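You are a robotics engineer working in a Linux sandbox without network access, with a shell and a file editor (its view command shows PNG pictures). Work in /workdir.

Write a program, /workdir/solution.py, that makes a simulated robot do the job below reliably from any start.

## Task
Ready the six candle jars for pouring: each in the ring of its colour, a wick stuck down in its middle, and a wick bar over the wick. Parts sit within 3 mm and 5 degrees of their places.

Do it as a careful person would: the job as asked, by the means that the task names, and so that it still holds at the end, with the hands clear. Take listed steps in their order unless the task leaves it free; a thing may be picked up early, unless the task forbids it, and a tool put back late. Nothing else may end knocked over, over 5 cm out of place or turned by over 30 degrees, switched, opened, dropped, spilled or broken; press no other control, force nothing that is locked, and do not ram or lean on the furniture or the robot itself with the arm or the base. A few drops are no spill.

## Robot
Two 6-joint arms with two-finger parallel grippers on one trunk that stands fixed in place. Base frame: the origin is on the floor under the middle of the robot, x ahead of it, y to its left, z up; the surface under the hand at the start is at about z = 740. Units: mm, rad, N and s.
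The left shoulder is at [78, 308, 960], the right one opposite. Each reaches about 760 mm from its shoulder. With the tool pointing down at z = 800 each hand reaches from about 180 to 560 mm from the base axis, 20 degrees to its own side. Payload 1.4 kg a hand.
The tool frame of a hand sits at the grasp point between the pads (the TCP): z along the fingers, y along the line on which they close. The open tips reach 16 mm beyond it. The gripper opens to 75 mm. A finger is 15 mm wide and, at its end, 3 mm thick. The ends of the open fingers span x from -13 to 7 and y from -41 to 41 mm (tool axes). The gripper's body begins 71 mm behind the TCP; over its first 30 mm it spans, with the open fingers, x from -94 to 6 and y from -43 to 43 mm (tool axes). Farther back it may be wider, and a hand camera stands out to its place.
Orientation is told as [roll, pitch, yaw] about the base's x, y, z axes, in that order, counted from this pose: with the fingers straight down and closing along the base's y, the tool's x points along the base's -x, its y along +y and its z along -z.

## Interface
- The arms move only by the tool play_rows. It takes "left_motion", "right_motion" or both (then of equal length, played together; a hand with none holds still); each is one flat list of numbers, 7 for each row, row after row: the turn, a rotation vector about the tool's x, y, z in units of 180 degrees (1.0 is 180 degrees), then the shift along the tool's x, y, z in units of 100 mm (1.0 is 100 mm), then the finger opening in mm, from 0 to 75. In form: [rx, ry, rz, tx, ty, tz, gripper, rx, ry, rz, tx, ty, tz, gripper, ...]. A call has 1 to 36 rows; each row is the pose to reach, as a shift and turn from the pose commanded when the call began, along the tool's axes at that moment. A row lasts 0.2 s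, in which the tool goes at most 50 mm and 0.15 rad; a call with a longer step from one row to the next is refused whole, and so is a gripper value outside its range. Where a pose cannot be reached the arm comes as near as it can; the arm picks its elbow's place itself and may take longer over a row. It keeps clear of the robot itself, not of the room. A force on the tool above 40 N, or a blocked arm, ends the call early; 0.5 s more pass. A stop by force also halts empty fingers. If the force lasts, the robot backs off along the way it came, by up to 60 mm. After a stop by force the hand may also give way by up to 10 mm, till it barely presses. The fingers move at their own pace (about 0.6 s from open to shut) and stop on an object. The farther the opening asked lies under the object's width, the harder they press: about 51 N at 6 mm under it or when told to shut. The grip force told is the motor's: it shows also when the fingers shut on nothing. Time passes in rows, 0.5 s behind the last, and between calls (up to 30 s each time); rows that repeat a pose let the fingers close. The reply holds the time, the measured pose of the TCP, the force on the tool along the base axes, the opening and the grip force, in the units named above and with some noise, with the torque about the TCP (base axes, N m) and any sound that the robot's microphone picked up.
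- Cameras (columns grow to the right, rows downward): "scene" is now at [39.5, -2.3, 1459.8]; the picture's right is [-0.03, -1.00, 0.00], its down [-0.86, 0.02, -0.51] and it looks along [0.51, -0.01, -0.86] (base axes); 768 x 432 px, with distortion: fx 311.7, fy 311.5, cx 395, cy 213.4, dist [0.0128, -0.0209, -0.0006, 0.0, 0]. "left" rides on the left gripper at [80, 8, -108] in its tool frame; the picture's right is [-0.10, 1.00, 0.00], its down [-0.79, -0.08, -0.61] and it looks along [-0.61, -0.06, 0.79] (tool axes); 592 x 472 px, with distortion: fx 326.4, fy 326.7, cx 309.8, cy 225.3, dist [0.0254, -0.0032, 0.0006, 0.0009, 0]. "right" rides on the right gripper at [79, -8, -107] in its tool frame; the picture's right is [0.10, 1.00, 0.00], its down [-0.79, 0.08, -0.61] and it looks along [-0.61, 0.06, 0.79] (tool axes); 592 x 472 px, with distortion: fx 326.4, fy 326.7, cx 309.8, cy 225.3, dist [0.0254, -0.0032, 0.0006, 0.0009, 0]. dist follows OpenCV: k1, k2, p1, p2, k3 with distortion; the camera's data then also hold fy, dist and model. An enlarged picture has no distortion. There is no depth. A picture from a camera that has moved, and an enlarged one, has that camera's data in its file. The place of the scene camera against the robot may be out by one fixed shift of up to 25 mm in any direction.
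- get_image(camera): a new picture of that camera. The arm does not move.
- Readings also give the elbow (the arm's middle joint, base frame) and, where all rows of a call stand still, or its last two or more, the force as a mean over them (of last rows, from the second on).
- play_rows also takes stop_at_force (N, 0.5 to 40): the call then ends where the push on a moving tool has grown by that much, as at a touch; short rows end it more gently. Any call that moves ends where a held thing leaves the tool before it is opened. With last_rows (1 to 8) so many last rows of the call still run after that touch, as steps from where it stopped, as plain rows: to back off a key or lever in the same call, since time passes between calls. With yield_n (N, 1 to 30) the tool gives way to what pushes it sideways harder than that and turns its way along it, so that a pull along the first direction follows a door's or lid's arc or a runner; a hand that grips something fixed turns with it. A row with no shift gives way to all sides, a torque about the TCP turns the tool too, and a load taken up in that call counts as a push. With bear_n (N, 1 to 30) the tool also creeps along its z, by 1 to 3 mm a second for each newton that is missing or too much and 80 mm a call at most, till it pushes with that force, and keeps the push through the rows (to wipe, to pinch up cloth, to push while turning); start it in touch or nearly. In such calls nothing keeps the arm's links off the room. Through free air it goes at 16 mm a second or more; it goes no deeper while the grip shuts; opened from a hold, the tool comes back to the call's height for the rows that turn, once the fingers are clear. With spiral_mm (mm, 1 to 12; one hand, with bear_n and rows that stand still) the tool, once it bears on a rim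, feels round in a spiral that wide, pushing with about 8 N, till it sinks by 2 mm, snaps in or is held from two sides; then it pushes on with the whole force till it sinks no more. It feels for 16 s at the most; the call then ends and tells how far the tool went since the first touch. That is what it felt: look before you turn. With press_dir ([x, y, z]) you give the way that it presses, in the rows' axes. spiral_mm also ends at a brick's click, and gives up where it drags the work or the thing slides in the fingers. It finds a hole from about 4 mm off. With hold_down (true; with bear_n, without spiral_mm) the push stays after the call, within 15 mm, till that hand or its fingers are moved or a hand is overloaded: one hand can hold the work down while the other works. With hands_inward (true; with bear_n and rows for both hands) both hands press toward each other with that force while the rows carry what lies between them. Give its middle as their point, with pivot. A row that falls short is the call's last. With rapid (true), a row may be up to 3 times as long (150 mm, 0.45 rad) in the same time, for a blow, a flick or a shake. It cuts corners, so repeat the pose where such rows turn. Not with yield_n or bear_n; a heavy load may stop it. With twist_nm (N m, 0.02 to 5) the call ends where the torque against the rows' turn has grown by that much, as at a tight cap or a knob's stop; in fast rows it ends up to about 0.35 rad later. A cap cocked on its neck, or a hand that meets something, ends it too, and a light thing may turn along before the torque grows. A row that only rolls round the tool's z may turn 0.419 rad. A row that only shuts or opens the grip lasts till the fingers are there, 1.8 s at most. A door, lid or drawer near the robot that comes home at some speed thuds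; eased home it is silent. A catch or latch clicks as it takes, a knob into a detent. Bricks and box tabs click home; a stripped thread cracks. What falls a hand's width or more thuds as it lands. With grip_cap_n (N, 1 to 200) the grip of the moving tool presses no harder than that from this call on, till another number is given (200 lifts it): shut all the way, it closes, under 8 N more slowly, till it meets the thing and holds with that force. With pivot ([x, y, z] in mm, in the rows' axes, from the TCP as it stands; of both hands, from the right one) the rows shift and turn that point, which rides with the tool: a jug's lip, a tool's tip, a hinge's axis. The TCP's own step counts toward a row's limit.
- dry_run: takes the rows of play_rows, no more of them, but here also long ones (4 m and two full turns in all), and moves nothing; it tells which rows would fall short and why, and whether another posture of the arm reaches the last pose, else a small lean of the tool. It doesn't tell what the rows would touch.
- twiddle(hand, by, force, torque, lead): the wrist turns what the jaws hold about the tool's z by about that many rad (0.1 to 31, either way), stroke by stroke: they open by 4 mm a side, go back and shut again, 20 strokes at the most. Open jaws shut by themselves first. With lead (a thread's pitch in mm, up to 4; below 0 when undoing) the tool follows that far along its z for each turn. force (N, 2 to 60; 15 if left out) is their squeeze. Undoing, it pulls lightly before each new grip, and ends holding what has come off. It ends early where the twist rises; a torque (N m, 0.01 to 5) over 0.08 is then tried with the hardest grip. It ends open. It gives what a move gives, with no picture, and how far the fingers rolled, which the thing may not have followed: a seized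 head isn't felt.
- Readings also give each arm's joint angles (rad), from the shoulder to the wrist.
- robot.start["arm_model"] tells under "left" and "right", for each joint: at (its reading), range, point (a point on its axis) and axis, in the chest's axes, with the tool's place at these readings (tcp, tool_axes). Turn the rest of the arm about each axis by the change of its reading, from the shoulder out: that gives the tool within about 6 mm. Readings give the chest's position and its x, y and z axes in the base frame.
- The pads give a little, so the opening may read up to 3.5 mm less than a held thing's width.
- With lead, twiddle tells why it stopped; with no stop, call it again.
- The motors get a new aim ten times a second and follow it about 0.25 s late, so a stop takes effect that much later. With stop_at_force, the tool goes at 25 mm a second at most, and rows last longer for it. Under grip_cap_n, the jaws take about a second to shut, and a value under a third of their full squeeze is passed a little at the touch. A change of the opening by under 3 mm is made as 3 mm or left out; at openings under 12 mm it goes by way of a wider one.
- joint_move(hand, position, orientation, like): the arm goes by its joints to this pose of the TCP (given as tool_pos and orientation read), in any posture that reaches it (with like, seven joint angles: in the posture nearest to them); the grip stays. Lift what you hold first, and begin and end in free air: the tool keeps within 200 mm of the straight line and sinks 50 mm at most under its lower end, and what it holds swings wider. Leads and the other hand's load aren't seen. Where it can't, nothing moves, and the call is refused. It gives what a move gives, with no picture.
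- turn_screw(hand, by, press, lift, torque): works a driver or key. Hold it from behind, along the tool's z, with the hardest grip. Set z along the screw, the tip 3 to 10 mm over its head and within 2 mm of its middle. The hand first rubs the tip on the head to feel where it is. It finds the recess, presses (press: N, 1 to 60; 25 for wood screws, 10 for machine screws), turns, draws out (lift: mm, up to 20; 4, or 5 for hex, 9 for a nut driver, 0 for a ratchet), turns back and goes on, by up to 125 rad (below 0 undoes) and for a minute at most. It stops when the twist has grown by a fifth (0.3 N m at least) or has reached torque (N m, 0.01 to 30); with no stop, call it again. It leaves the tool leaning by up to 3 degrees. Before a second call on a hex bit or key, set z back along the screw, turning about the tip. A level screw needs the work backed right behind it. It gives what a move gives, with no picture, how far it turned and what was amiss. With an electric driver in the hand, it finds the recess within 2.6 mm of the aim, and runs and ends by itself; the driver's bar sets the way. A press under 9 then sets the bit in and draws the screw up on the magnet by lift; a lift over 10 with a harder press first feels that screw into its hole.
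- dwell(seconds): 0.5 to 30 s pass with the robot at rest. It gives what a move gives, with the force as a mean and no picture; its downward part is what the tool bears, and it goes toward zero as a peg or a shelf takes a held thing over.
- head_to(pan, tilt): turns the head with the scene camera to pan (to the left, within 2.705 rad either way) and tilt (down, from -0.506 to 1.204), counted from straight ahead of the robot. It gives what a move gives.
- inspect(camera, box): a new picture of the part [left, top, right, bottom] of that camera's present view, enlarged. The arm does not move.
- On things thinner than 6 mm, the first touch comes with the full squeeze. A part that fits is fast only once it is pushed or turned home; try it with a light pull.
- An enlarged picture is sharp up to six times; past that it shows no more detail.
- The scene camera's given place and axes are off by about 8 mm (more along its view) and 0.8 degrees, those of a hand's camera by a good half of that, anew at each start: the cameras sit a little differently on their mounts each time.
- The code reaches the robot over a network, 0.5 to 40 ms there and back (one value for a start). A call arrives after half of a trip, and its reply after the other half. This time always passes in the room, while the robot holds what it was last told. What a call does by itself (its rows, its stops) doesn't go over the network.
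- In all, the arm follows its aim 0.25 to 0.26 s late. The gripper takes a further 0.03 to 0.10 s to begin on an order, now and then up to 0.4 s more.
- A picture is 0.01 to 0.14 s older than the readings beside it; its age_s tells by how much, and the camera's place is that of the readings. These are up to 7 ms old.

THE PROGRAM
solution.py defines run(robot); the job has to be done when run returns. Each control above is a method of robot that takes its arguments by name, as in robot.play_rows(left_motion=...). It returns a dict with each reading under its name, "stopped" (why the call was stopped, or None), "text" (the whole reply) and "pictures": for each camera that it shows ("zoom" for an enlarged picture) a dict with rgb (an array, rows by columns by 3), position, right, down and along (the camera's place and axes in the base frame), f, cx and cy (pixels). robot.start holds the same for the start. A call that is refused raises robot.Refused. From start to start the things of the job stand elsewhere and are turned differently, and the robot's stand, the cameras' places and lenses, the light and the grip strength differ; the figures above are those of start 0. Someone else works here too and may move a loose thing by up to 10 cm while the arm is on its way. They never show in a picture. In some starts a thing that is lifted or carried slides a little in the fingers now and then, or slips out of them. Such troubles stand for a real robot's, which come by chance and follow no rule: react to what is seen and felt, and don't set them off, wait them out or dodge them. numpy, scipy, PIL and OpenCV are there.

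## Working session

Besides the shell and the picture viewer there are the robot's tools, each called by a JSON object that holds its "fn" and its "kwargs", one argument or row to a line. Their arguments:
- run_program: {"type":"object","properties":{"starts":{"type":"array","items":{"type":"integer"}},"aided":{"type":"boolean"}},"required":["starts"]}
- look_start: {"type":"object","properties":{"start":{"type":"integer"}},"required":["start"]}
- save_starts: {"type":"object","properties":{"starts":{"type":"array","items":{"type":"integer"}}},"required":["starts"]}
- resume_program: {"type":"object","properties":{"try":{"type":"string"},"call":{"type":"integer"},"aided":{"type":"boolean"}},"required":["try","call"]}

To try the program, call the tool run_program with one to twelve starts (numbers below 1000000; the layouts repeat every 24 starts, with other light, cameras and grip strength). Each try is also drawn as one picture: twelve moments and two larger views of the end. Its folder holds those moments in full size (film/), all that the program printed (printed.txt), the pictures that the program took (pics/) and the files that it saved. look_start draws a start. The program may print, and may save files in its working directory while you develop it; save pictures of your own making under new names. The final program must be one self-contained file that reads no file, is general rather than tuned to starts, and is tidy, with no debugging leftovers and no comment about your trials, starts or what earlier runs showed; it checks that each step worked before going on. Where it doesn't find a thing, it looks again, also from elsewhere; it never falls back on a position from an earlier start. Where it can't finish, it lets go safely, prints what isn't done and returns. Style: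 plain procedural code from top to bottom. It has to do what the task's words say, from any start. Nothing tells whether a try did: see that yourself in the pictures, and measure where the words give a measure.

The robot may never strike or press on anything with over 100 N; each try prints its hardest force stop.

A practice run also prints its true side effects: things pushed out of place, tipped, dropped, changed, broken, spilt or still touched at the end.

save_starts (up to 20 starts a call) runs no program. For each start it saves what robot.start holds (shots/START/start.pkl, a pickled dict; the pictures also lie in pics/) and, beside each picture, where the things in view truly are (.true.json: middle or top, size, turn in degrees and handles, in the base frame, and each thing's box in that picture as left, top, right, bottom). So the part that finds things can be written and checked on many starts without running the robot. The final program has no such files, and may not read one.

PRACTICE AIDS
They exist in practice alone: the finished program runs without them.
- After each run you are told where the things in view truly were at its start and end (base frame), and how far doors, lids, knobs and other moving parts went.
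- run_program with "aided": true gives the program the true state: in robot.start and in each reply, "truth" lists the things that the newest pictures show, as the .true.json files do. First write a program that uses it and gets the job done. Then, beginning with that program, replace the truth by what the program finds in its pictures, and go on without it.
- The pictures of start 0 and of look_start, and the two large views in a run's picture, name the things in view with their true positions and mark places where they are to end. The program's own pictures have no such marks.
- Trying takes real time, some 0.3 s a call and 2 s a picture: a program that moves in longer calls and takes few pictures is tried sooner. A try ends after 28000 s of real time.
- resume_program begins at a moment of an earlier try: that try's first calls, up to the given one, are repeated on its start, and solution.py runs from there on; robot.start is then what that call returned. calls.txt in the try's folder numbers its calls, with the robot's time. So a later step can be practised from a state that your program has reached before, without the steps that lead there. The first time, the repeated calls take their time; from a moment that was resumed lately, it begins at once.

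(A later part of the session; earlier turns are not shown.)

{"fn": "run_program", "kwargs": {
  "starts": [0,1,2,3,5,10,11,12,17,19,22,23],
  "aided": true
}}

```text
start 0: the program ran to its end; ended at 648 s after 512 calls; force stops 0; side effects: none; picture: runs/045_start0/film.png
truly, at the start (base frame, mm): candle jar middle [517.0, 211.0, 770.0], turned -45.0 degrees; tabbed wick middle [377.0, -306.0, 789.0], turned -108.0 degrees; wick bar middle [559.0, -293.0, 747.0], turned 13.0 degrees; candle jar middle [303.0, -108.0, 770.0], turned 122.0 degrees; tabbed wick middle [359.0, -363.0, 789.0], turned -108.0 degrees; wick bar middle [562.0, -372.0, 747.0], turned 5.0 degrees; candle jar middle [685.0, 166.0, 770.0], turned -120.0 degrees; tabbed wick middle [340.0, -420.0, 789.0], turned -108.0 degrees; wick bar middle [663.0, -318.0, 747.0], turned -85.0 degrees; candle jar middle [578.0, 342.0, 770.0], turned -28.0 degrees; tabbed wick middle [434.0, -324.0, 789.0], turned -108.0 degrees; wick bar middle [560.0, -430.0, 747.0], turned 10.0 degrees; candle jar middle [350.0, 404.0, 770.0], turned -88.0 degrees; tabbed wick middle [416.0, -381.0, 789.0], turned -108.0 degrees; wick bar middle [656.0, -503.0, 747.0], turned -13.0 degrees; candle jar middle [402.0, 80.0, 770.0], turned 150.0 degrees
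truly, at the end (base frame, mm): candle jar middle [473.0, -19.0, 782.0], turned -71.0 degrees; tabbed wick middle [377.0, -306.0, 789.0], turned -108.0 degrees; wick bar middle [559.0, -293.0, 747.0], turned 13.0 degrees; candle jar middle [566.0, -202.0, 782.0], turned 95.0 degrees; tabbed wick middle [359.0, -363.0, 789.0], turned -108.0 degrees; wick bar middle [562.0, -372.0, 747.0], turned 5.0 degrees; candle jar middle [473.0, -202.0, 782.0], turned -158.0 degrees; tabbed wick middle [566.0, -203.0, 802.0], turned -75.0 degrees; wick bar middle [663.0, -318.0, 747.0], turned -85.0 degrees; candle jar middle [566.0, -18.0, 782.0], turned -60.0 degrees; tabbed wick middle [472.0, -202.0, 802.0], turned -92.0 degrees; wick bar middle [560.0, -430.0, 747.0], turned 10.0 degrees; candle jar middle [350.0, 404.0, 770.0], turned -88.0 degrees; tabbed wick middle [466.0, -8.0, 802.0], turned -53.0 degrees; wick bar middle [656.0, -503.0, 747.0], turned -13.0 degrees; candle jar middle [402.0, 80.0, 770.0], turned 150.0 degrees

start 1: the program ran to its end; ended at 645 s after 513 calls; force stops 0; side effects: none; picture: runs/045_start1/film.png
truly, at the start (base frame, mm): candle jar middle [377.0, 417.0, 770.0], turned 139.0 degrees; tabbed wick middle [415.0, -225.0, 789.0], turned -104.0 degrees; wick bar middle [698.0, -96.0, 747.0], turned 92.0 degrees; candle jar middle [529.0, 289.0, 770.0], turned -10.0 degrees; tabbed wick middle [400.0, -284.0, 789.0], turned -104.0 degrees; wick bar middle [657.0, -237.0, 747.0], turned 137.0 degrees; candle jar middle [614.0, 201.0, 770.0], turned -56.0 degrees; tabbed wick middle [386.0, -342.0, 789.0], turned -104.0 degrees; wick bar middle [589.0, -311.0, 747.0], turned -9.0 degrees; candle jar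 middle [500.0, 462.0, 770.0], turned 94.0 degrees; tabbed wick middle [473.0, -240.0, 789.0], turned -104.0 degrees; wick bar middle [707.0, -319.0, 747.0], turned -27.0 degrees; candle jar middle [623.0, 329.0, 770.0], turned 147.0 degrees; tabbed wick middle [458.0, -298.0, 789.0], turned -104.0 degrees; wick bar middle [571.0, -372.0, 747.0], turned 30.0 degrees; candle jar middle [312.0, 291.0, 770.0], turned -55.0 degrees
truly, at the end (base frame, mm): candle jar middle [474.0, 82.0, 782.0], turned 76.0 degrees; tabbed wick middle [567.0, 95.0, 802.0], turned -91.0 degrees; wick bar middle [698.0, -96.0, 747.0], turned 92.0 degrees; candle jar middle [566.0, -102.0, 782.0], turned -48.0 degrees; tabbed wick middle [482.0, 93.0, 802.0], turned -54.0 degrees; wick bar middle [657.0, -237.0, 747.0], turned 137.0 degrees; candle jar middle [565.0, 82.0, 782.0], turned -70.0 degrees; tabbed wick middle [386.0, -342.0, 789.0], turned -104.0 degrees; wick bar middle [589.0, -311.0, 747.0], turned -9.0 degrees; candle jar middle [474.0, -102.0, 782.0], turned 29.0 degrees; tabbed wick middle [566.0, -101.0, 802.0], turned -91.0 degrees; wick bar middle [707.0, -319.0, 747.0], turned -27.0 degrees; candle jar middle [623.0, 329.0, 770.0], turned 147.0 degrees; tabbed wick middle [474.0, -102.0, 802.0], turned -78.0 degrees; wick bar middle [571.0, -372.0, 747.0], turned 30.0 degrees; candle jar middle [312.0, 291.0, 770.0], turned -55.0 degrees

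start 2: the program ran to its end; ended at 625 s after 500 calls; force stops 0; side effects: none; picture: runs/045_start2/film.png
truly, at the start (base frame, mm): candle jar middle [728.0, 355.0, 770.0], turned 6.0 degrees; tabbed wick middle [324.0, -126.0, 789.0], turned -67.0 degrees; wick bar middle [539.0, -123.0, 747.0], turned 4.0 degrees; candle jar middle [338.0, 301.0, 770.0], turned 117.0 degrees; tabbed wick middle [348.0, -181.0, 789.0], turned -67.0 degrees; wick bar middle [616.0, -125.0, 747.0], turned -101.0 degrees; candle jar middle [328.0, 182.0, 770.0], turned -166.0 degrees; tabbed wick middle [372.0, -236.0, 789.0], turned -67.0 degrees; wick bar middle [553.0, -237.0, 747.0], turned 18.0 degrees; candle jar middle [628.0, 404.0, 770.0], turned -118.0 degrees; tabbed wick middle [379.0, -102.0, 789.0], turned -67.0 degrees; wick bar middle [703.0, -222.0, 747.0], turned -156.0 degrees; candle jar middle [526.0, 295.0, 770.0], turned -35.0 degrees; tabbed wick middle [403.0, -157.0, 789.0], turned -67.0 degrees; wick bar middle [517.0, -340.0, 747.0], turned -156.0 degrees; candle jar middle [501.0, 490.0, 770.0], turned 169.0 degrees
truly, at the end (base frame, mm): candle jar middle [728.0, 355.0, 770.0], turned 6.0 degrees; tabbed wick middle [476.0, 181.0, 802.0], turned -23.0 degrees; wick bar middle [539.0, -123.0, 747.0], turned 4.0 degrees; candle jar middle [338.0, 301.0, 770.0], turned 117.0 degrees; tabbed wick middle [347.0, -182.0, 789.0], turned -66.0 degrees; wick bar middle [616.0, -125.0, 747.0], turned -101.0 degrees; candle jar middle [565.0, 182.0, 782.0], turned -156.0 degrees; tabbed wick middle [473.0, -3.0, 802.0], turned -42.0 degrees; wick bar middle [553.0, -237.0, 747.0], turned 18.0 degrees; candle jar middle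 [473.0, -2.0, 782.0], turned -165.0 degrees; tabbed wick middle [567.0, 181.0, 802.0], turned -28.0 degrees; wick bar middle [703.0, -222.0, 747.0], turned -156.0 degrees; candle jar middle [473.0, 182.0, 782.0], turned -51.0 degrees; tabbed wick middle [402.0, -158.0, 789.0], turned -66.0 degrees; wick bar middle [517.0, -340.0, 747.0], turned -156.0 degrees; candle jar middle [567.0, -2.0, 782.0], turned 114.0 degrees

start 3: the program ran to its end; ended at 627 s after 501 calls; force stops 0; side effects: none; picture: runs/045_start3/film.png
truly, at the start (base frame, mm): candle jar middle [319.0, 328.0, 770.0], turned -21.0 degrees; tabbed wick middle [345.0, -209.0, 789.0], turned -109.0 degrees; wick bar middle [600.0, -210.0, 747.0], turned -5.0 degrees; candle jar middle [355.0, 40.0, 770.0], turned -156.0 degrees; tabbed wick middle [326.0, -266.0, 789.0], turned -109.0 degrees; wick bar middle [568.0, -252.0, 747.0], turned -1.0 degrees; candle jar middle [493.0, 372.0, 770.0], turned -174.0 degrees; tabbed wick middle [306.0, -323.0, 789.0], turned -109.0 degrees; wick bar middle [521.0, -307.0, 747.0], turned 15.0 degrees; candle jar middle [505.0, 233.0, 770.0], turned -49.0 degrees; tabbed wick middle [402.0, -229.0, 789.0], turned -109.0 degrees; wick bar middle [504.0, -383.0, 747.0], turned -24.0 degrees; candle jar middle [728.0, 324.0, 770.0], turned -63.0 degrees; tabbed wick middle [383.0, -286.0, 789.0], turned -109.0 degrees; wick bar middle [674.0, -332.0, 747.0], turned -17.0 degrees; candle jar middle [635.0, 302.0, 770.0], turned 92.0 degrees
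truly, at the end (base frame, mm): candle jar middle [474.0, 82.0, 782.0], turned -71.0 degrees; tabbed wick middle [567.0, 82.0, 802.0], turned -76.0 degrees; wick bar middle [600.0, -210.0, 747.0], turned -5.0 degrees; candle jar middle [566.0, -103.0, 782.0], turned 176.0 degrees; tabbed wick middle [475.0, -100.0, 802.0], turned -87.0 degrees; wick bar middle [568.0, -252.0, 747.0], turned -1.0 degrees; candle jar middle [474.0, -101.0, 782.0], turned 142.0 degrees; tabbed wick middle [306.0, -323.0, 789.0], turned -109.0 degrees; wick bar middle [521.0, -307.0, 747.0], turned 15.0 degrees; candle jar middle [567.0, 82.0, 782.0], turned -68.0 degrees; tabbed wick middle [558.0, -92.0, 802.0], turned -107.0 degrees; wick bar middle [504.0, -383.0, 747.0], turned -24.0 degrees; candle jar middle [728.0, 324.0, 770.0], turned -63.0 degrees; tabbed wick middle [474.0, 81.0, 802.0], turned -71.0 degrees; wick bar middle [674.0, -332.0, 747.0], turned -17.0 degrees; candle jar middle [635.0, 302.0, 770.0], turned 92.0 degrees

start 5: the program ran to its end; ended at 627 s after 512 calls; force stops 0; side effects: none; picture: runs/045_start5/film.png
truly, at the start (base frame, mm): candle jar middle [417.0, 259.0, 770.0], turned 14.0 degrees; tabbed wick middle [311.0, -139.0, 789.0], turned -80.0 degrees; wick bar middle [568.0, -164.0, 747.0], turned 9.0 degrees; candle jar middle [344.0, 58.0, 770.0], turned 66.0 degrees; tabbed wick middle [322.0, -198.0, 789.0], turned -80.0 degrees; wick bar middle [518.0, -234.0, 747.0], turned -1.0 degrees; candle jar middle [536.0, 276.0, 770.0], turned -102.0 degrees; tabbed wick middle [333.0, -257.0, 789.0], turned -80.0 degrees; wick bar middle [667.0, -207.0, 747.0], turned 77.0 degrees; candle jar middle [627.0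, 261.0, 770.0], turned -118.0 degrees; tabbed wick middle [370.0, -128.0, 789.0], turned -80.0 degrees; wick bar middle [701.0, -300.0, 747.0], turned -17.0 degrees; candle jar middle [585.0, 403.0, 770.0], turned -76.0 degrees; tabbed wick middle [381.0, -187.0, 789.0], turned -80.0 degrees; wick bar middle [491.0, -386.0, 747.0], turned -9.0 degrees; candle jar middle [320.0, 288.0, 770.0], turned 149.0 degrees
truly, at the end (base frame, mm): candle jar middle [473.0, 132.0, 782.0], turned -17.0 degrees; tabbed wick middle [466.0, 120.0, 802.0], turned -29.0 degrees; wick bar middle [568.0, -164.0, 747.0], turned 9.0 degrees; candle jar middle [565.0, -52.0, 782.0], turned 43.0 degrees; tabbed wick middle [475.0, -52.0, 802.0], turned -72.0 degrees; wick bar middle [518.0, -234.0, 747.0], turned -1.0 degrees; candle jar middle [566.0, 131.0, 782.0], turned -118.0 degrees; tabbed wick middle [333.0, -257.0, 789.0], turned -80.0 degrees; wick bar middle [667.0, -207.0, 747.0], turned 77.0 degrees; candle jar middle [473.0, -52.0, 782.0], turned -155.0 degrees; tabbed wick middle [567.0, 131.0, 802.0], turned -44.0 degrees; wick bar middle [701.0, -300.0, 747.0], turned -17.0 degrees; candle jar middle [585.0, 403.0, 770.0], turned -76.0 degrees; tabbed wick middle [556.0, -43.0, 802.0], turned -99.0 degrees; wick bar middle [491.0, -386.0, 747.0], turned -9.0 degrees; candle jar middle [320.0, 288.0, 770.0], turned 149.0 degrees

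start 10: the program ran to its end; ended at 630 s after 522 calls; force stops 0; side effects: none; picture: runs/045_start10/film.png
truly, at the start (base frame, mm): candle jar middle [528.0, 159.0, 770.0], turned 23.0 degrees; tabbed wick middle [325.0, -295.0, 789.0], turned -73.0 degrees; wick bar middle [639.0, -246.0, 747.0], turned -16.0 degrees; candle jar middle [365.0, 152.0, 770.0], turned -115.0 degrees; tabbed wick middle [343.0, -352.0, 789.0], turned -73.0 degrees; wick bar middle [554.0, -318.0, 747.0], turned 24.0 degrees; candle jar middle [457.0, 342.0, 770.0], turned 58.0 degrees; tabbed wick middle [361.0, -410.0, 789.0], turned -73.0 degrees; wick bar middle [755.0, -323.0, 747.0], turned 3.0 degrees; candle jar middle [698.0, 232.0, 770.0], turned -37.0 degrees; tabbed wick middle [383.0, -277.0, 789.0], turned -73.0 degrees; wick bar middle [556.0, -377.0, 747.0], turned 168.0 degrees; candle jar middle [265.0, 284.0, 770.0], turned -94.0 degrees; tabbed wick middle [400.0, -335.0, 789.0], turned -73.0 degrees; wick bar middle [459.0, -496.0, 747.0], turned 30.0 degrees; candle jar middle [351.0, 27.0, 770.0], turned -114.0 degrees
truly, at the end (base frame, mm): candle jar middle [474.0, 32.0, 783.0], turned 6.0 degrees; tabbed wick middle [475.0, -152.0, 803.0], turned -55.0 degrees; wick bar middle [639.0, -246.0, 747.0], turned -16.0 degrees; candle jar middle [365.0, 152.0, 770.0], turned -115.0 degrees; tabbed wick middle [343.0, -352.0, 789.0], turned -73.0 degrees; wick bar middle [554.0, -318.0, 747.0], turned 24.0 degrees; candle jar middle [567.0, 31.0, 782.0], turned 25.0 degrees; tabbed wick middle [361.0, -409.0, 789.0], turned -73.0 degrees; wick bar middle [755.0, -323.0, 747.0], turned 3.0 degrees; candle jar middle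 [474.0, -152.0, 783.0], turned -77.0 degrees; tabbed wick middle [558.0, 21.0, 802.0], turned -40.0 degrees; wick bar middle [556.0, -377.0, 747.0], turned 168.0 degrees; candle jar middle [265.0, 284.0, 770.0], turned -94.0 degrees; tabbed wick middle [567.0, -153.0, 802.0], turned -51.0 degrees; wick bar middle [459.0, -496.0, 747.0], turned 30.0 degrees; candle jar middle [566.0, -152.0, 782.0], turned -145.0 degrees

start 11: the program ran to its end; ended at 642 s after 524 calls; force stops 0; side effects: none; picture: runs/045_start11/film.png
truly, at the start (base frame, mm): candle jar middle [539.0, 214.0, 770.0], turned 8.0 degrees; tabbed wick middle [307.0, -359.0, 789.0], turned -62.0 degrees; wick bar middle [605.0, -281.0, 747.0], turned 17.0 degrees; candle jar middle [269.0, -62.0, 770.0], turned 53.0 degrees; tabbed wick middle [335.0, -412.0, 789.0], turned -62.0 degrees; wick bar middle [573.0, -361.0, 747.0], turned 36.0 degrees; candle jar middle [423.0, 101.0, 770.0], turned 62.0 degrees; tabbed wick middle [363.0, -466.0, 789.0], turned -62.0 degrees; wick bar middle [674.0, -386.0, 747.0], turned -129.0 degrees; candle jar middle [560.0, 113.0, 770.0], turned -16.0 degrees; tabbed wick middle [360.0, -331.0, 789.0], turned -62.0 degrees; wick bar middle [584.0, -446.0, 747.0], turned 11.0 degrees; candle jar middle [477.0, 406.0, 770.0], turned 146.0 degrees; tabbed wick middle [388.0, -385.0, 789.0], turned -62.0 degrees; wick bar middle [634.0, -489.0, 747.0], turned 4.0 degrees; candle jar middle [290.0, 178.0, 770.0], turned 40.0 degrees
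truly, at the end (base frame, mm): candle jar middle [474.0, -17.0, 782.0], turned -19.0 degrees; tabbed wick middle [565.0, -201.0, 802.0], turned -27.0 degrees; wick bar middle [605.0, -281.0, 747.0], turned 17.0 degrees; candle jar middle [566.0, -201.0, 782.0], turned 0.0 degrees; tabbed wick middle [473.0, -202.0, 802.0], turned -13.0 degrees; wick bar middle [573.0, -361.0, 747.0], turned 36.0 degrees; candle jar middle [565.0, -18.0, 782.0], turned 43.0 degrees; tabbed wick middle [363.0, -466.0, 789.0], turned -62.0 degrees; wick bar middle [674.0, -386.0, 747.0], turned -129.0 degrees; candle jar middle [474.0, -202.0, 782.0], turned -26.0 degrees; tabbed wick middle [475.0, -18.0, 802.0], turned -22.0 degrees; wick bar middle [584.0, -446.0, 747.0], turned 11.0 degrees; candle jar middle [477.0, 406.0, 770.0], turned 146.0 degrees; tabbed wick middle [388.0, -385.0, 789.0], turned -62.0 degrees; wick bar middle [634.0, -489.0, 747.0], turned 4.0 degrees; candle jar middle [290.0, 178.0, 770.0], turned 40.0 degrees

start 12: the program ran to its end; ended at 681 s after 524 calls; force stops 0; side effects: none; picture: runs/045_start12/film.png
truly, at the start (base frame, mm): candle jar middle [517.0, 314.0, 770.0], turned -142.0 degrees; tabbed wick middle [397.0, -199.0, 789.0], turned -72.0 degrees; wick bar middle [586.0, -111.0, 747.0], turned 5.0 degrees; candle jar middle [347.0, 268.0, 770.0], turned 43.0 degrees; tabbed wick middle [416.0, -256.0, 789.0], turned -72.0 degrees; wick bar middle [614.0, -158.0, 747.0], turned 9.0 degrees; candle jar middle [765.0, 402.0, 770.0], turned -149.0 degrees; tabbed wick middle [434.0, -313.0, 789.0], turned -72.0 degrees; wick bar middle [585.0, -209.0, 747.0], turned 8.0 degrees; candle jar middle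 [539.0, 420.0, 770.0], turned 132.0 degrees; tabbed wick middle [454.0, -180.0, 789.0], turned -72.0 degrees; wick bar middle [721.0, -226.0, 747.0], turned 16.0 degrees; candle jar middle [232.0, 283.0, 770.0], turned 88.0 degrees; tabbed wick middle [473.0, -237.0, 789.0], turned -72.0 degrees; wick bar middle [591.0, -282.0, 747.0], turned 10.0 degrees; candle jar middle [314.0, 105.0, 770.0], turned 112.0 degrees
truly, at the end (base frame, mm): candle jar middle [473.0, 182.0, 782.0], turned 167.0 degrees; tabbed wick middle [567.0, 181.0, 803.0], turned -27.0 degrees; wick bar middle [586.0, -111.0, 747.0], turned 5.0 degrees; candle jar middle [347.0, 268.0, 770.0], turned 43.0 degrees; tabbed wick middle [416.0, -255.0, 789.0], turned -72.0 degrees; wick bar middle [614.0, -158.0, 747.0], turned 9.0 degrees; candle jar middle [474.0, -1.0, 782.0], turned 179.0 degrees; tabbed wick middle [473.0, -3.0, 802.0], turned -31.0 degrees; wick bar middle [585.0, -209.0, 747.0], turned 8.0 degrees; candle jar middle [566.0, 182.0, 783.0], turned 104.0 degrees; tabbed wick middle [473.0, 183.0, 802.0], turned -40.0 degrees; wick bar middle [721.0, -226.0, 747.0], turned 16.0 degrees; candle jar middle [232.0, 283.0, 770.0], turned 88.0 degrees; tabbed wick middle [473.0, -237.0, 789.0], turned -72.0 degrees; wick bar middle [591.0, -282.0, 747.0], turned 10.0 degrees; candle jar middle [567.0, -1.0, 782.0], turned 83.0 degrees

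start 17: the program ran to its end; ended at 668 s after 526 calls; force stops 0; side effects: none; picture: runs/045_start17/film.png
truly, at the start (base frame, mm): candle jar middle [642.0, 70.0, 770.0], turned -38.0 degrees; tabbed wick middle [301.0, -217.0, 789.0], turned -78.0 degrees; wick bar middle [610.0, -190.0, 747.0], turned 37.0 degrees; candle jar middle [605.0, 404.0, 770.0], turned -96.0 degrees; tabbed wick middle [314.0, -276.0, 789.0], turned -78.0 degrees; wick bar middle [490.0, -199.0, 747.0], turned -22.0 degrees; candle jar middle [442.0, 461.0, 770.0], turned 73.0 degrees; tabbed wick middle [327.0, -334.0, 789.0], turned -78.0 degrees; wick bar middle [726.0, -263.0, 747.0], turned 81.0 degrees; candle jar middle [503.0, 213.0, 770.0], turned -20.0 degrees; tabbed wick middle [360.0, -204.0, 789.0], turned -78.0 degrees; wick bar middle [519.0, -372.0, 747.0], turned -44.0 degrees; candle jar middle [406.0, 315.0, 770.0], turned -154.0 degrees; tabbed wick middle [372.0, -263.0, 789.0], turned -78.0 degrees; wick bar middle [672.0, -380.0, 747.0], turned -90.0 degrees; candle jar middle [359.0, -43.0, 770.0], turned -91.0 degrees
truly, at the end (base frame, mm): candle jar middle [642.0, 70.0, 770.0], turned -38.0 degrees; tabbed wick middle [568.0, 96.0, 802.0], turned -59.0 degrees; wick bar middle [610.0, -190.0, 747.0], turned 37.0 degrees; candle jar middle [605.0, 404.0, 770.0], turned -96.0 degrees; tabbed wick middle [314.0, -275.0, 789.0], turned -78.0 degrees; wick bar middle [490.0, -199.0, 747.0], turned -22.0 degrees; candle jar middle [566.0, 82.0, 782.0], turned 28.0 degrees; tabbed wick middle [327.0, -334.0, 789.0], turned -78.0 degrees; wick bar middle [726.0, -263.0, 747.0], turned 81.0 degrees; candle jar middle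 [473.0, -102.0, 782.0], turned -52.0 degrees; tabbed wick middle [568.0, -102.0, 802.0], turned -74.0 degrees; wick bar middle [519.0, -372.0, 747.0], turned -44.0 degrees; candle jar middle [473.0, 83.0, 782.0], turned 147.0 degrees; tabbed wick middle [473.0, 82.0, 802.0], turned -43.0 degrees; wick bar middle [672.0, -380.0, 747.0], turned -90.0 degrees; candle jar middle [567.0, -102.0, 782.0], turned -133.0 degrees
Setback: the jar is not where it was.

start 19: the program ran to its end; ended at 638 s after 506 calls; force stops 0; side effects: none; picture: runs/045_start19/film.png
truly, at the start (base frame, mm): candle jar middle [522.0, 254.0, 770.0], turned 78.0 degrees; tabbed wick middle [301.0, -172.0, 789.0], turned -78.0 degrees; wick bar middle [502.0, -258.0, 747.0], turned -26.0 degrees; candle jar middle [623.0, 194.0, 770.0], turned 77.0 degrees; tabbed wick middle [313.0, -231.0, 789.0], turned -78.0 degrees; wick bar middle [595.0, -253.0, 747.0], turned 0.0 degrees; candle jar middle [248.0, 243.0, 770.0], turned 77.0 degrees; tabbed wick middle [325.0, -290.0, 789.0], turned -78.0 degrees; wick bar middle [773.0, -227.0, 747.0], turned -173.0 degrees; candle jar middle [712.0, 392.0, 770.0], turned 129.0 degrees; tabbed wick middle [360.0, -160.0, 789.0], turned -78.0 degrees; wick bar middle [706.0, -271.0, 747.0], turned -5.0 degrees; candle jar middle [394.0, 401.0, 770.0], turned 43.0 degrees; tabbed wick middle [372.0, -219.0, 789.0], turned -78.0 degrees; wick bar middle [588.0, -398.0, 747.0], turned 14.0 degrees; candle jar middle [327.0, 66.0, 770.0], turned 120.0 degrees
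truly, at the end (base frame, mm): candle jar middle [474.0, 82.0, 782.0], turned 39.0 degrees; tabbed wick middle [567.0, 82.0, 802.0], turned -35.0 degrees; wick bar middle [502.0, -258.0, 747.0], turned -26.0 degrees; candle jar middle [623.0, 194.0, 770.0], turned 77.0 degrees; tabbed wick middle [313.0, -231.0, 789.0], turned -78.0 degrees; wick bar middle [595.0, -253.0, 747.0], turned 0.0 degrees; candle jar middle [566.0, 82.0, 782.0], turned 157.0 degrees; tabbed wick middle [325.0, -290.0, 789.0], turned -78.0 degrees; wick bar middle [773.0, -227.0, 747.0], turned -173.0 degrees; candle jar middle [474.0, -102.0, 782.0], turned 77.0 degrees; tabbed wick middle [557.0, -91.0, 802.0], turned -82.0 degrees; wick bar middle [706.0, -271.0, 747.0], turned -5.0 degrees; candle jar middle [394.0, 401.0, 770.0], turned 43.0 degrees; tabbed wick middle [474.0, 81.0, 802.0], turned -52.0 degrees; wick bar middle [588.0, -398.0, 747.0], turned 14.0 degrees; candle jar middle [565.0, -102.0, 782.0], turned 87.0 degrees

start 22: the program ran to its end; ended at 712 s after 567 calls; force stops 0; side effects: none; picture: runs/045_start22/film.png
truly, at the start (base frame, mm): candle jar middle [554.0, 283.0, 770.0], turned -171.0 degrees; tabbed wick middle [363.0, -194.0, 789.0], turned -114.0 degrees; wick bar middle [554.0, -194.0, 747.0], turned -22.0 degrees; candle jar middle [736.0, 327.0, 770.0], turned -154.0 degrees; tabbed wick middle [339.0, -248.0, 789.0], turned -114.0 degrees; wick bar middle [667.0, -20.0, 747.0], turned 106.0 degrees; candle jar middle [296.0, 213.0, 770.0], turned -61.0 degrees; tabbed wick middle [314.0, -303.0, 789.0], turned -114.0 degrees; wick bar middle [657.0, -221.0, 747.0], turned -37.0 degrees; candle jar middle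 [616.0, 421.0, 770.0], turned 164.0 degrees; tabbed wick middle [418.0, -218.0, 789.0], turned -114.0 degrees; wick bar middle [671.0, -301.0, 747.0], turned -13.0 degrees; candle jar middle [315.0, 75.0, 770.0], turned -153.0 degrees; tabbed wick middle [393.0, -273.0, 789.0], turned -114.0 degrees; wick bar middle [538.0, -247.0, 747.0], turned 4.0 degrees; candle jar middle [404.0, 401.0, 770.0], turned 55.0 degrees
truly, at the end (base frame, mm): candle jar middle [554.0, 283.0, 770.0], turned -171.0 degrees; tabbed wick middle [565.0, 131.0, 802.0], turned -70.0 degrees; wick bar middle [554.0, -194.0, 747.0], turned -22.0 degrees; candle jar middle [736.0, 327.0, 770.0], turned -154.0 degrees; tabbed wick middle [339.0, -248.0, 789.0], turned -114.0 degrees; wick bar middle [667.0, -20.0, 747.0], turned 106.0 degrees; candle jar middle [565.0, 132.0, 782.0], turned -28.0 degrees; tabbed wick middle [476.0, -51.0, 802.0], turned -80.0 degrees; wick bar middle [657.0, -221.0, 747.0], turned -37.0 degrees; candle jar middle [474.0, -52.0, 782.0], turned 108.0 degrees; tabbed wick middle [418.0, -218.0, 789.0], turned -114.0 degrees; wick bar middle [671.0, -301.0, 747.0], turned -13.0 degrees; candle jar middle [474.0, 132.0, 783.0], turned -148.0 degrees; tabbed wick middle [474.0, 133.0, 803.0], turned -75.0 degrees; wick bar middle [538.0, -247.0, 747.0], turned 4.0 degrees; candle jar middle [566.0, -53.0, 782.0], turned 17.0 degrees
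Setback: the jar is not where it was.
Setback: stopped in row 9 (right hand): the arm was blocked; the commanded pose is now the measured one.

start 23: the program ran to its end; ended at 655 s after 520 calls; force stops 0; side effects: none; picture: runs/045_start23/film.png
truly, at the start (base frame, mm): candle jar middle [332.0, 257.0, 770.0], turned -69.0 degrees; tabbed wick middle [350.0, -213.0, 789.0], turned -112.0 degrees; wick bar middle [617.0, -215.0, 747.0], turned -4.0 degrees; candle jar middle [344.0, 39.0, 770.0], turned 15.0 degrees; tabbed wick middle [327.0, -269.0, 789.0], turned -112.0 degrees; wick bar middle [520.0, -226.0, 747.0], turned 19.0 degrees; candle jar middle [597.0, 193.0, 770.0], turned -159.0 degrees; tabbed wick middle [305.0, -324.0, 789.0], turned -112.0 degrees; wick bar middle [645.0, -265.0, 747.0], turned -7.0 degrees; candle jar middle [691.0, 377.0, 770.0], turned 114.0 degrees; tabbed wick middle [405.0, -236.0, 789.0], turned -112.0 degrees; wick bar middle [632.0, -345.0, 747.0], turned 0.0 degrees; candle jar middle [585.0, 357.0, 770.0], turned 29.0 degrees; tabbed wick middle [383.0, -291.0, 789.0], turned -112.0 degrees; wick bar middle [541.0, -297.0, 747.0], turned -26.0 degrees; candle jar middle [345.0, 374.0, 770.0], turned 13.0 degrees
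truly, at the end (base frame, mm): candle jar middle [474.0, 82.0, 783.0], turned -101.0 degrees; tabbed wick middle [567.0, 81.0, 802.0], turned -74.0 degrees; wick bar middle [617.0, -215.0, 747.0], turned -4.0 degrees; candle jar middle [567.0, -102.0, 782.0], turned -13.0 degrees; tabbed wick middle [464.0, -92.0, 803.0], turned -101.0 degrees; wick bar middle [520.0, -226.0, 747.0], turned 19.0 degrees; candle jar middle [567.0, 82.0, 782.0], turned -171.0 degrees; tabbed wick middle [304.0, -325.0, 789.0], turned -112.0 degrees; wick bar middle [645.0, -265.0, 747.0], turned -7.0 degrees; candle jar middle [474.0, -102.0, 783.0], turned 80.0 degrees; tabbed wick middle [567.0, -116.0, 802.0], turned -75.0 degrees; wick bar middle [632.0, -345.0, 747.0], turned 0.0 degrees; candle jar middle [585.0, 357.0, 770.0], turned 29.0 degrees; tabbed wick middle [467.0, 70.0, 803.0], turned -51.0 degrees; wick bar middle [541.0, -297.0, 747.0], turned -26.0 degrees; candle jar middle [345.0, 374.0, 770.0], turned 13.0 degrees
```

```bash
cd /workdir && ls && wc -l src/*.py && cat exp20.py && cat t47.py && cat t48.py
```

```text
_resume.py
acc.py
an1.py
an2.py
an3.py
base.py
build.py
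dev.py
devrun.py
devtools.py
ed.py
exp1.py
exp10.py
exp11.py
exp12.py
exp13.py
exp14.py
exp15.py
exp16.py
exp16h.py
exp17.py
exp17h.py
exp18.py
exp19.py
exp19h.py
exp2.py
exp20.py
exp3.py
exp4.py
exp5.py
exp6.py
exp7.py
exp8.py
exp9.py
kin.py
lint.py
mont.py
p1.py
p2.py
p3.py
pics
runs
shots
solution.py
src
src_019
src_020
src_022
start0
state.py
summ.py
t0.py
t1.py
t10.py
t11.py
t12.py
t13.py
t14.py
t15.py
t16.py
t17.py
t18.py
t19.py
t2.py
t20.py
t21.py
t22.py
t23.py
t24.py
t25.py
t26.py
t27.py
t28.py
t29.py
t3.py
t30.py
t31.py
t32.py
t33.py
t34.py
t35.py
t36.py
t37.py
t38.py
t39.py
t4.py
t40.py
t41.py
t42.py
t43.py
t44.py
t45.py
t46.py
t47.py
t48.py
t5.py
t6.py
t7.py
t8.py
t9.py
tools.py
v
  168 src/a_geom.py
  166 src/b_shapes.py
  172 src/c_vision.py
  289 src/d_arm.py
  389 src/e_scene.py
  261 src/f_plan.py
  281 src/g_hands.py
  149 src/h_job.py
 1875 total
def peek(scene, near):
    pixels = project(scene.overview, block((45, 45), -20, 100) + near)
    box = [int(v) for v in (*pixels.min(0), *pixels.max(0))]
    tr = scene.robot.inspect(camera="scene", box=box).get("truth") or []
    d = {t['name'][-4:].strip(): t for t in tr if np.linalg.norm(np.array(t['centre'][:2]) - near[:2]) < 45 and t['centre'][2] > 775}
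    if 'jar' in d and 'wick' in d: return '%s t%d/%d' % (np.subtract(d['wick']['centre'], d['jar']['centre']).astype(int), d['wick']['tilt'], d['jar']['tilt'])
    return str(list(d))
SAID=['']
GRIP_HEIGHT['wick']=80.0
def variant(force, how):
    def press(arm, point, _):
        def snap(w): note('stage',look(arm),w,force,how,arm.force.copy(),arm.command.copy(),arm.q.copy())
        snap('down'); arm.command_before=arm.command
        arm.grip=14.0; play(arm,[arm.q+arm.bias]*2); snap('free')
        set_grip(arm,0); snap('regrip')
        pushing, felt = arm.q + arm.bias, 0.0; z0=apply(tool_pose(arm),TCP); at=lambda:(apply(tool_pose(arm),TCP)-z0).round().astype(int)
        for _ in range(2):
            pushing = pushing + lead_for(arm, arm.q, point, felt - force)
            play(arm, list(np.linspace(arm.command, pushing, 7)[1:]) + [pushing] * 3)
            felt = max(0.0, arm.force[2])
            if felt > 0.8 * force: break
        snap('loaded'); rest=arm.q+arm.bias
        if how=='A':
            for share in (0.4,0.8):
                play(arm, np.linspace(arm.command, pushing + share * (rest - pushing), 4)[1:]); snap('ease')
        arm.grip=16.0; end=rest
        count=int(np.ceil(np.abs(np.r_[end-arm.command,(end-arm.command)[1:4].sum()]).max()/0.11))
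        play(arm,[arm.command]*(how=='A')+list(np.linspace(arm.command,end,count+1)[1:])+[end]); snap('open')
        return True
    return press
def run(robot):
    global press
    cv2.setNumThreads(1)
    scene = SimpleNamespace(robot=robot, arms=[make_arm(robot, hand) for hand in SIDE], things=[], cards=[], setbacks=[], misses=[], tries=Counter())
    set_up(scene); rng=np.random.default_rng(int(abs(robot.start["left_tool_pos"][0]) * 10)); first=rng.integers(3)
    def parkall():
        for arm in scene.arms: park(scene, arm)
    for k,(ring, force) in enumerate(zip((0, 2, 3, 5), rng.permutation([5,8,11,14]))):
      try:
        how='AC'[(first+k)%2]; press=variant(force,how); SAID[0]='?'
        for kind in ('jar', 'wick'):
            for _ in range(3):
                parkall(); survey(scene)
                if seated(scene, kind, ring): break
                things = [t for t in of_kind(scene, kind) if t.ring is None]
                make_move(scene, move_to(scene, kind, ring, things, [ways_to_take(scene, t) for t in things]))
                if seated(scene, kind, ring): break
        parkall(); jar, wick = seated(scene, 'jar', ring), seated(scene, 'wick', ring); at = jar.pose[:3, 3].copy()
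        scene.things = [t for t in scene.things if t is not wick]
        stance = cheapest(all_stances(scene, 'jar', jar.pose, 'place', jar).values()); stance.opening = OPEN; arm = stance.arm
        take(scene, jar, stance); rise(arm, 60)
        slide(arm, shifted(tool_pose(arm), 60 * EZ + 60 * unit((shoulder(arm.hand) - at) * [1, 1, 0])))
        q = arm.q.copy(); q2 = q.copy(); q2[4] = 1.25 * (1 if q[4] <= 0 else -1) * 1.0
        look(arm); follow(arm, [[q2]], 0.5); note('tilted',look(arm),ring); follow(arm, [[q]], 0.5)
        place(scene, jar, stance, ring, False); parkall(); note('result',None,ring)
        jar.good = True; wick.good = True; wick.looks=9; scene.things.append(wick)
      except Exception as e:
        print(force,how,ring,SAID[0],'ERR',repr(e)[:80])
        for arm in scene.arms:
            if arm.hold is not None: save_log(); return
    save_log()
from dev import *
for run in sorted(sum([glob.glob('runs/%s*'%a) for a in sys.argv[1:]],[]),key=lambda s:int(s.split('start')[1])):
    if not os.path.exists(run+'/log.pkl'): continue
    L=load(os.path.basename(run)); P=[e for e in L if e[0]=='play']
    for k,e in enumerate(P):
        if abs(abs(e[3][4])-1.25)<0.03 and e[6]>45:
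            s=''
            for f in P[k-1:k+2]:
                p=forward(f[1],f[4])[:3,3]; tr=[t for t in f[8].get('truth') or [] if np.linalg.norm(np.array(t['centre'])-p)<75]
                J=[t for t in tr if 'jar' in t['name']]; W=[t for t in tr if 'tabbed' in t['name']]
                s+=' | '+('jar t%d wick t%d d%s'%(J[0]['tilt'],W[0]['tilt'],np.subtract(W[0]['centre'],J[0]['centre']).astype(int)) if J and W else 'jar t%d'%J[0]['tilt'] if J else '-')
            print(run[5:],'%.0f'%e[2],s)
from dev import *
def jar_in_tool(view,T):
    seen=fit(view,'jar',T,leeway((2,2,2),(0.7*DEG,0.7*DEG,0)),pocket_edge(view,T))
    return seen
if __name__=='__main__':
    L=load('044_start8'); V=views_of(L); sc=scene_at(load('022_start8'),583)
    T=seat(sc,'jar',4)
    for i in (1,2,3,4):
        v=get_view(V[i])
        for turn in (0.1,0.7):
            seen=fit(v,'jar',T,leeway((2,2,2),(turn*DEG,turn*DEG,0)),pocket_edge(v,T))
            g=apply(inv(seen.pose),v.tool[:3,3]); R=T[:3,:3]@g; out=unit((v.tool[:3,3]-shoulder('right'))*[1,1,0])
            print(i,turn,'%.2f %d'%(seen.support,seen.count),'radial %.2f tang %.2f z %.2f'%(R@out,R@np.cross(EZ,out),R[2]),(seen.pose[:3,2]/DEG).round(2)[:2],'model',(v.tool[:3,3]-T[:3,3]).round(2))
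```

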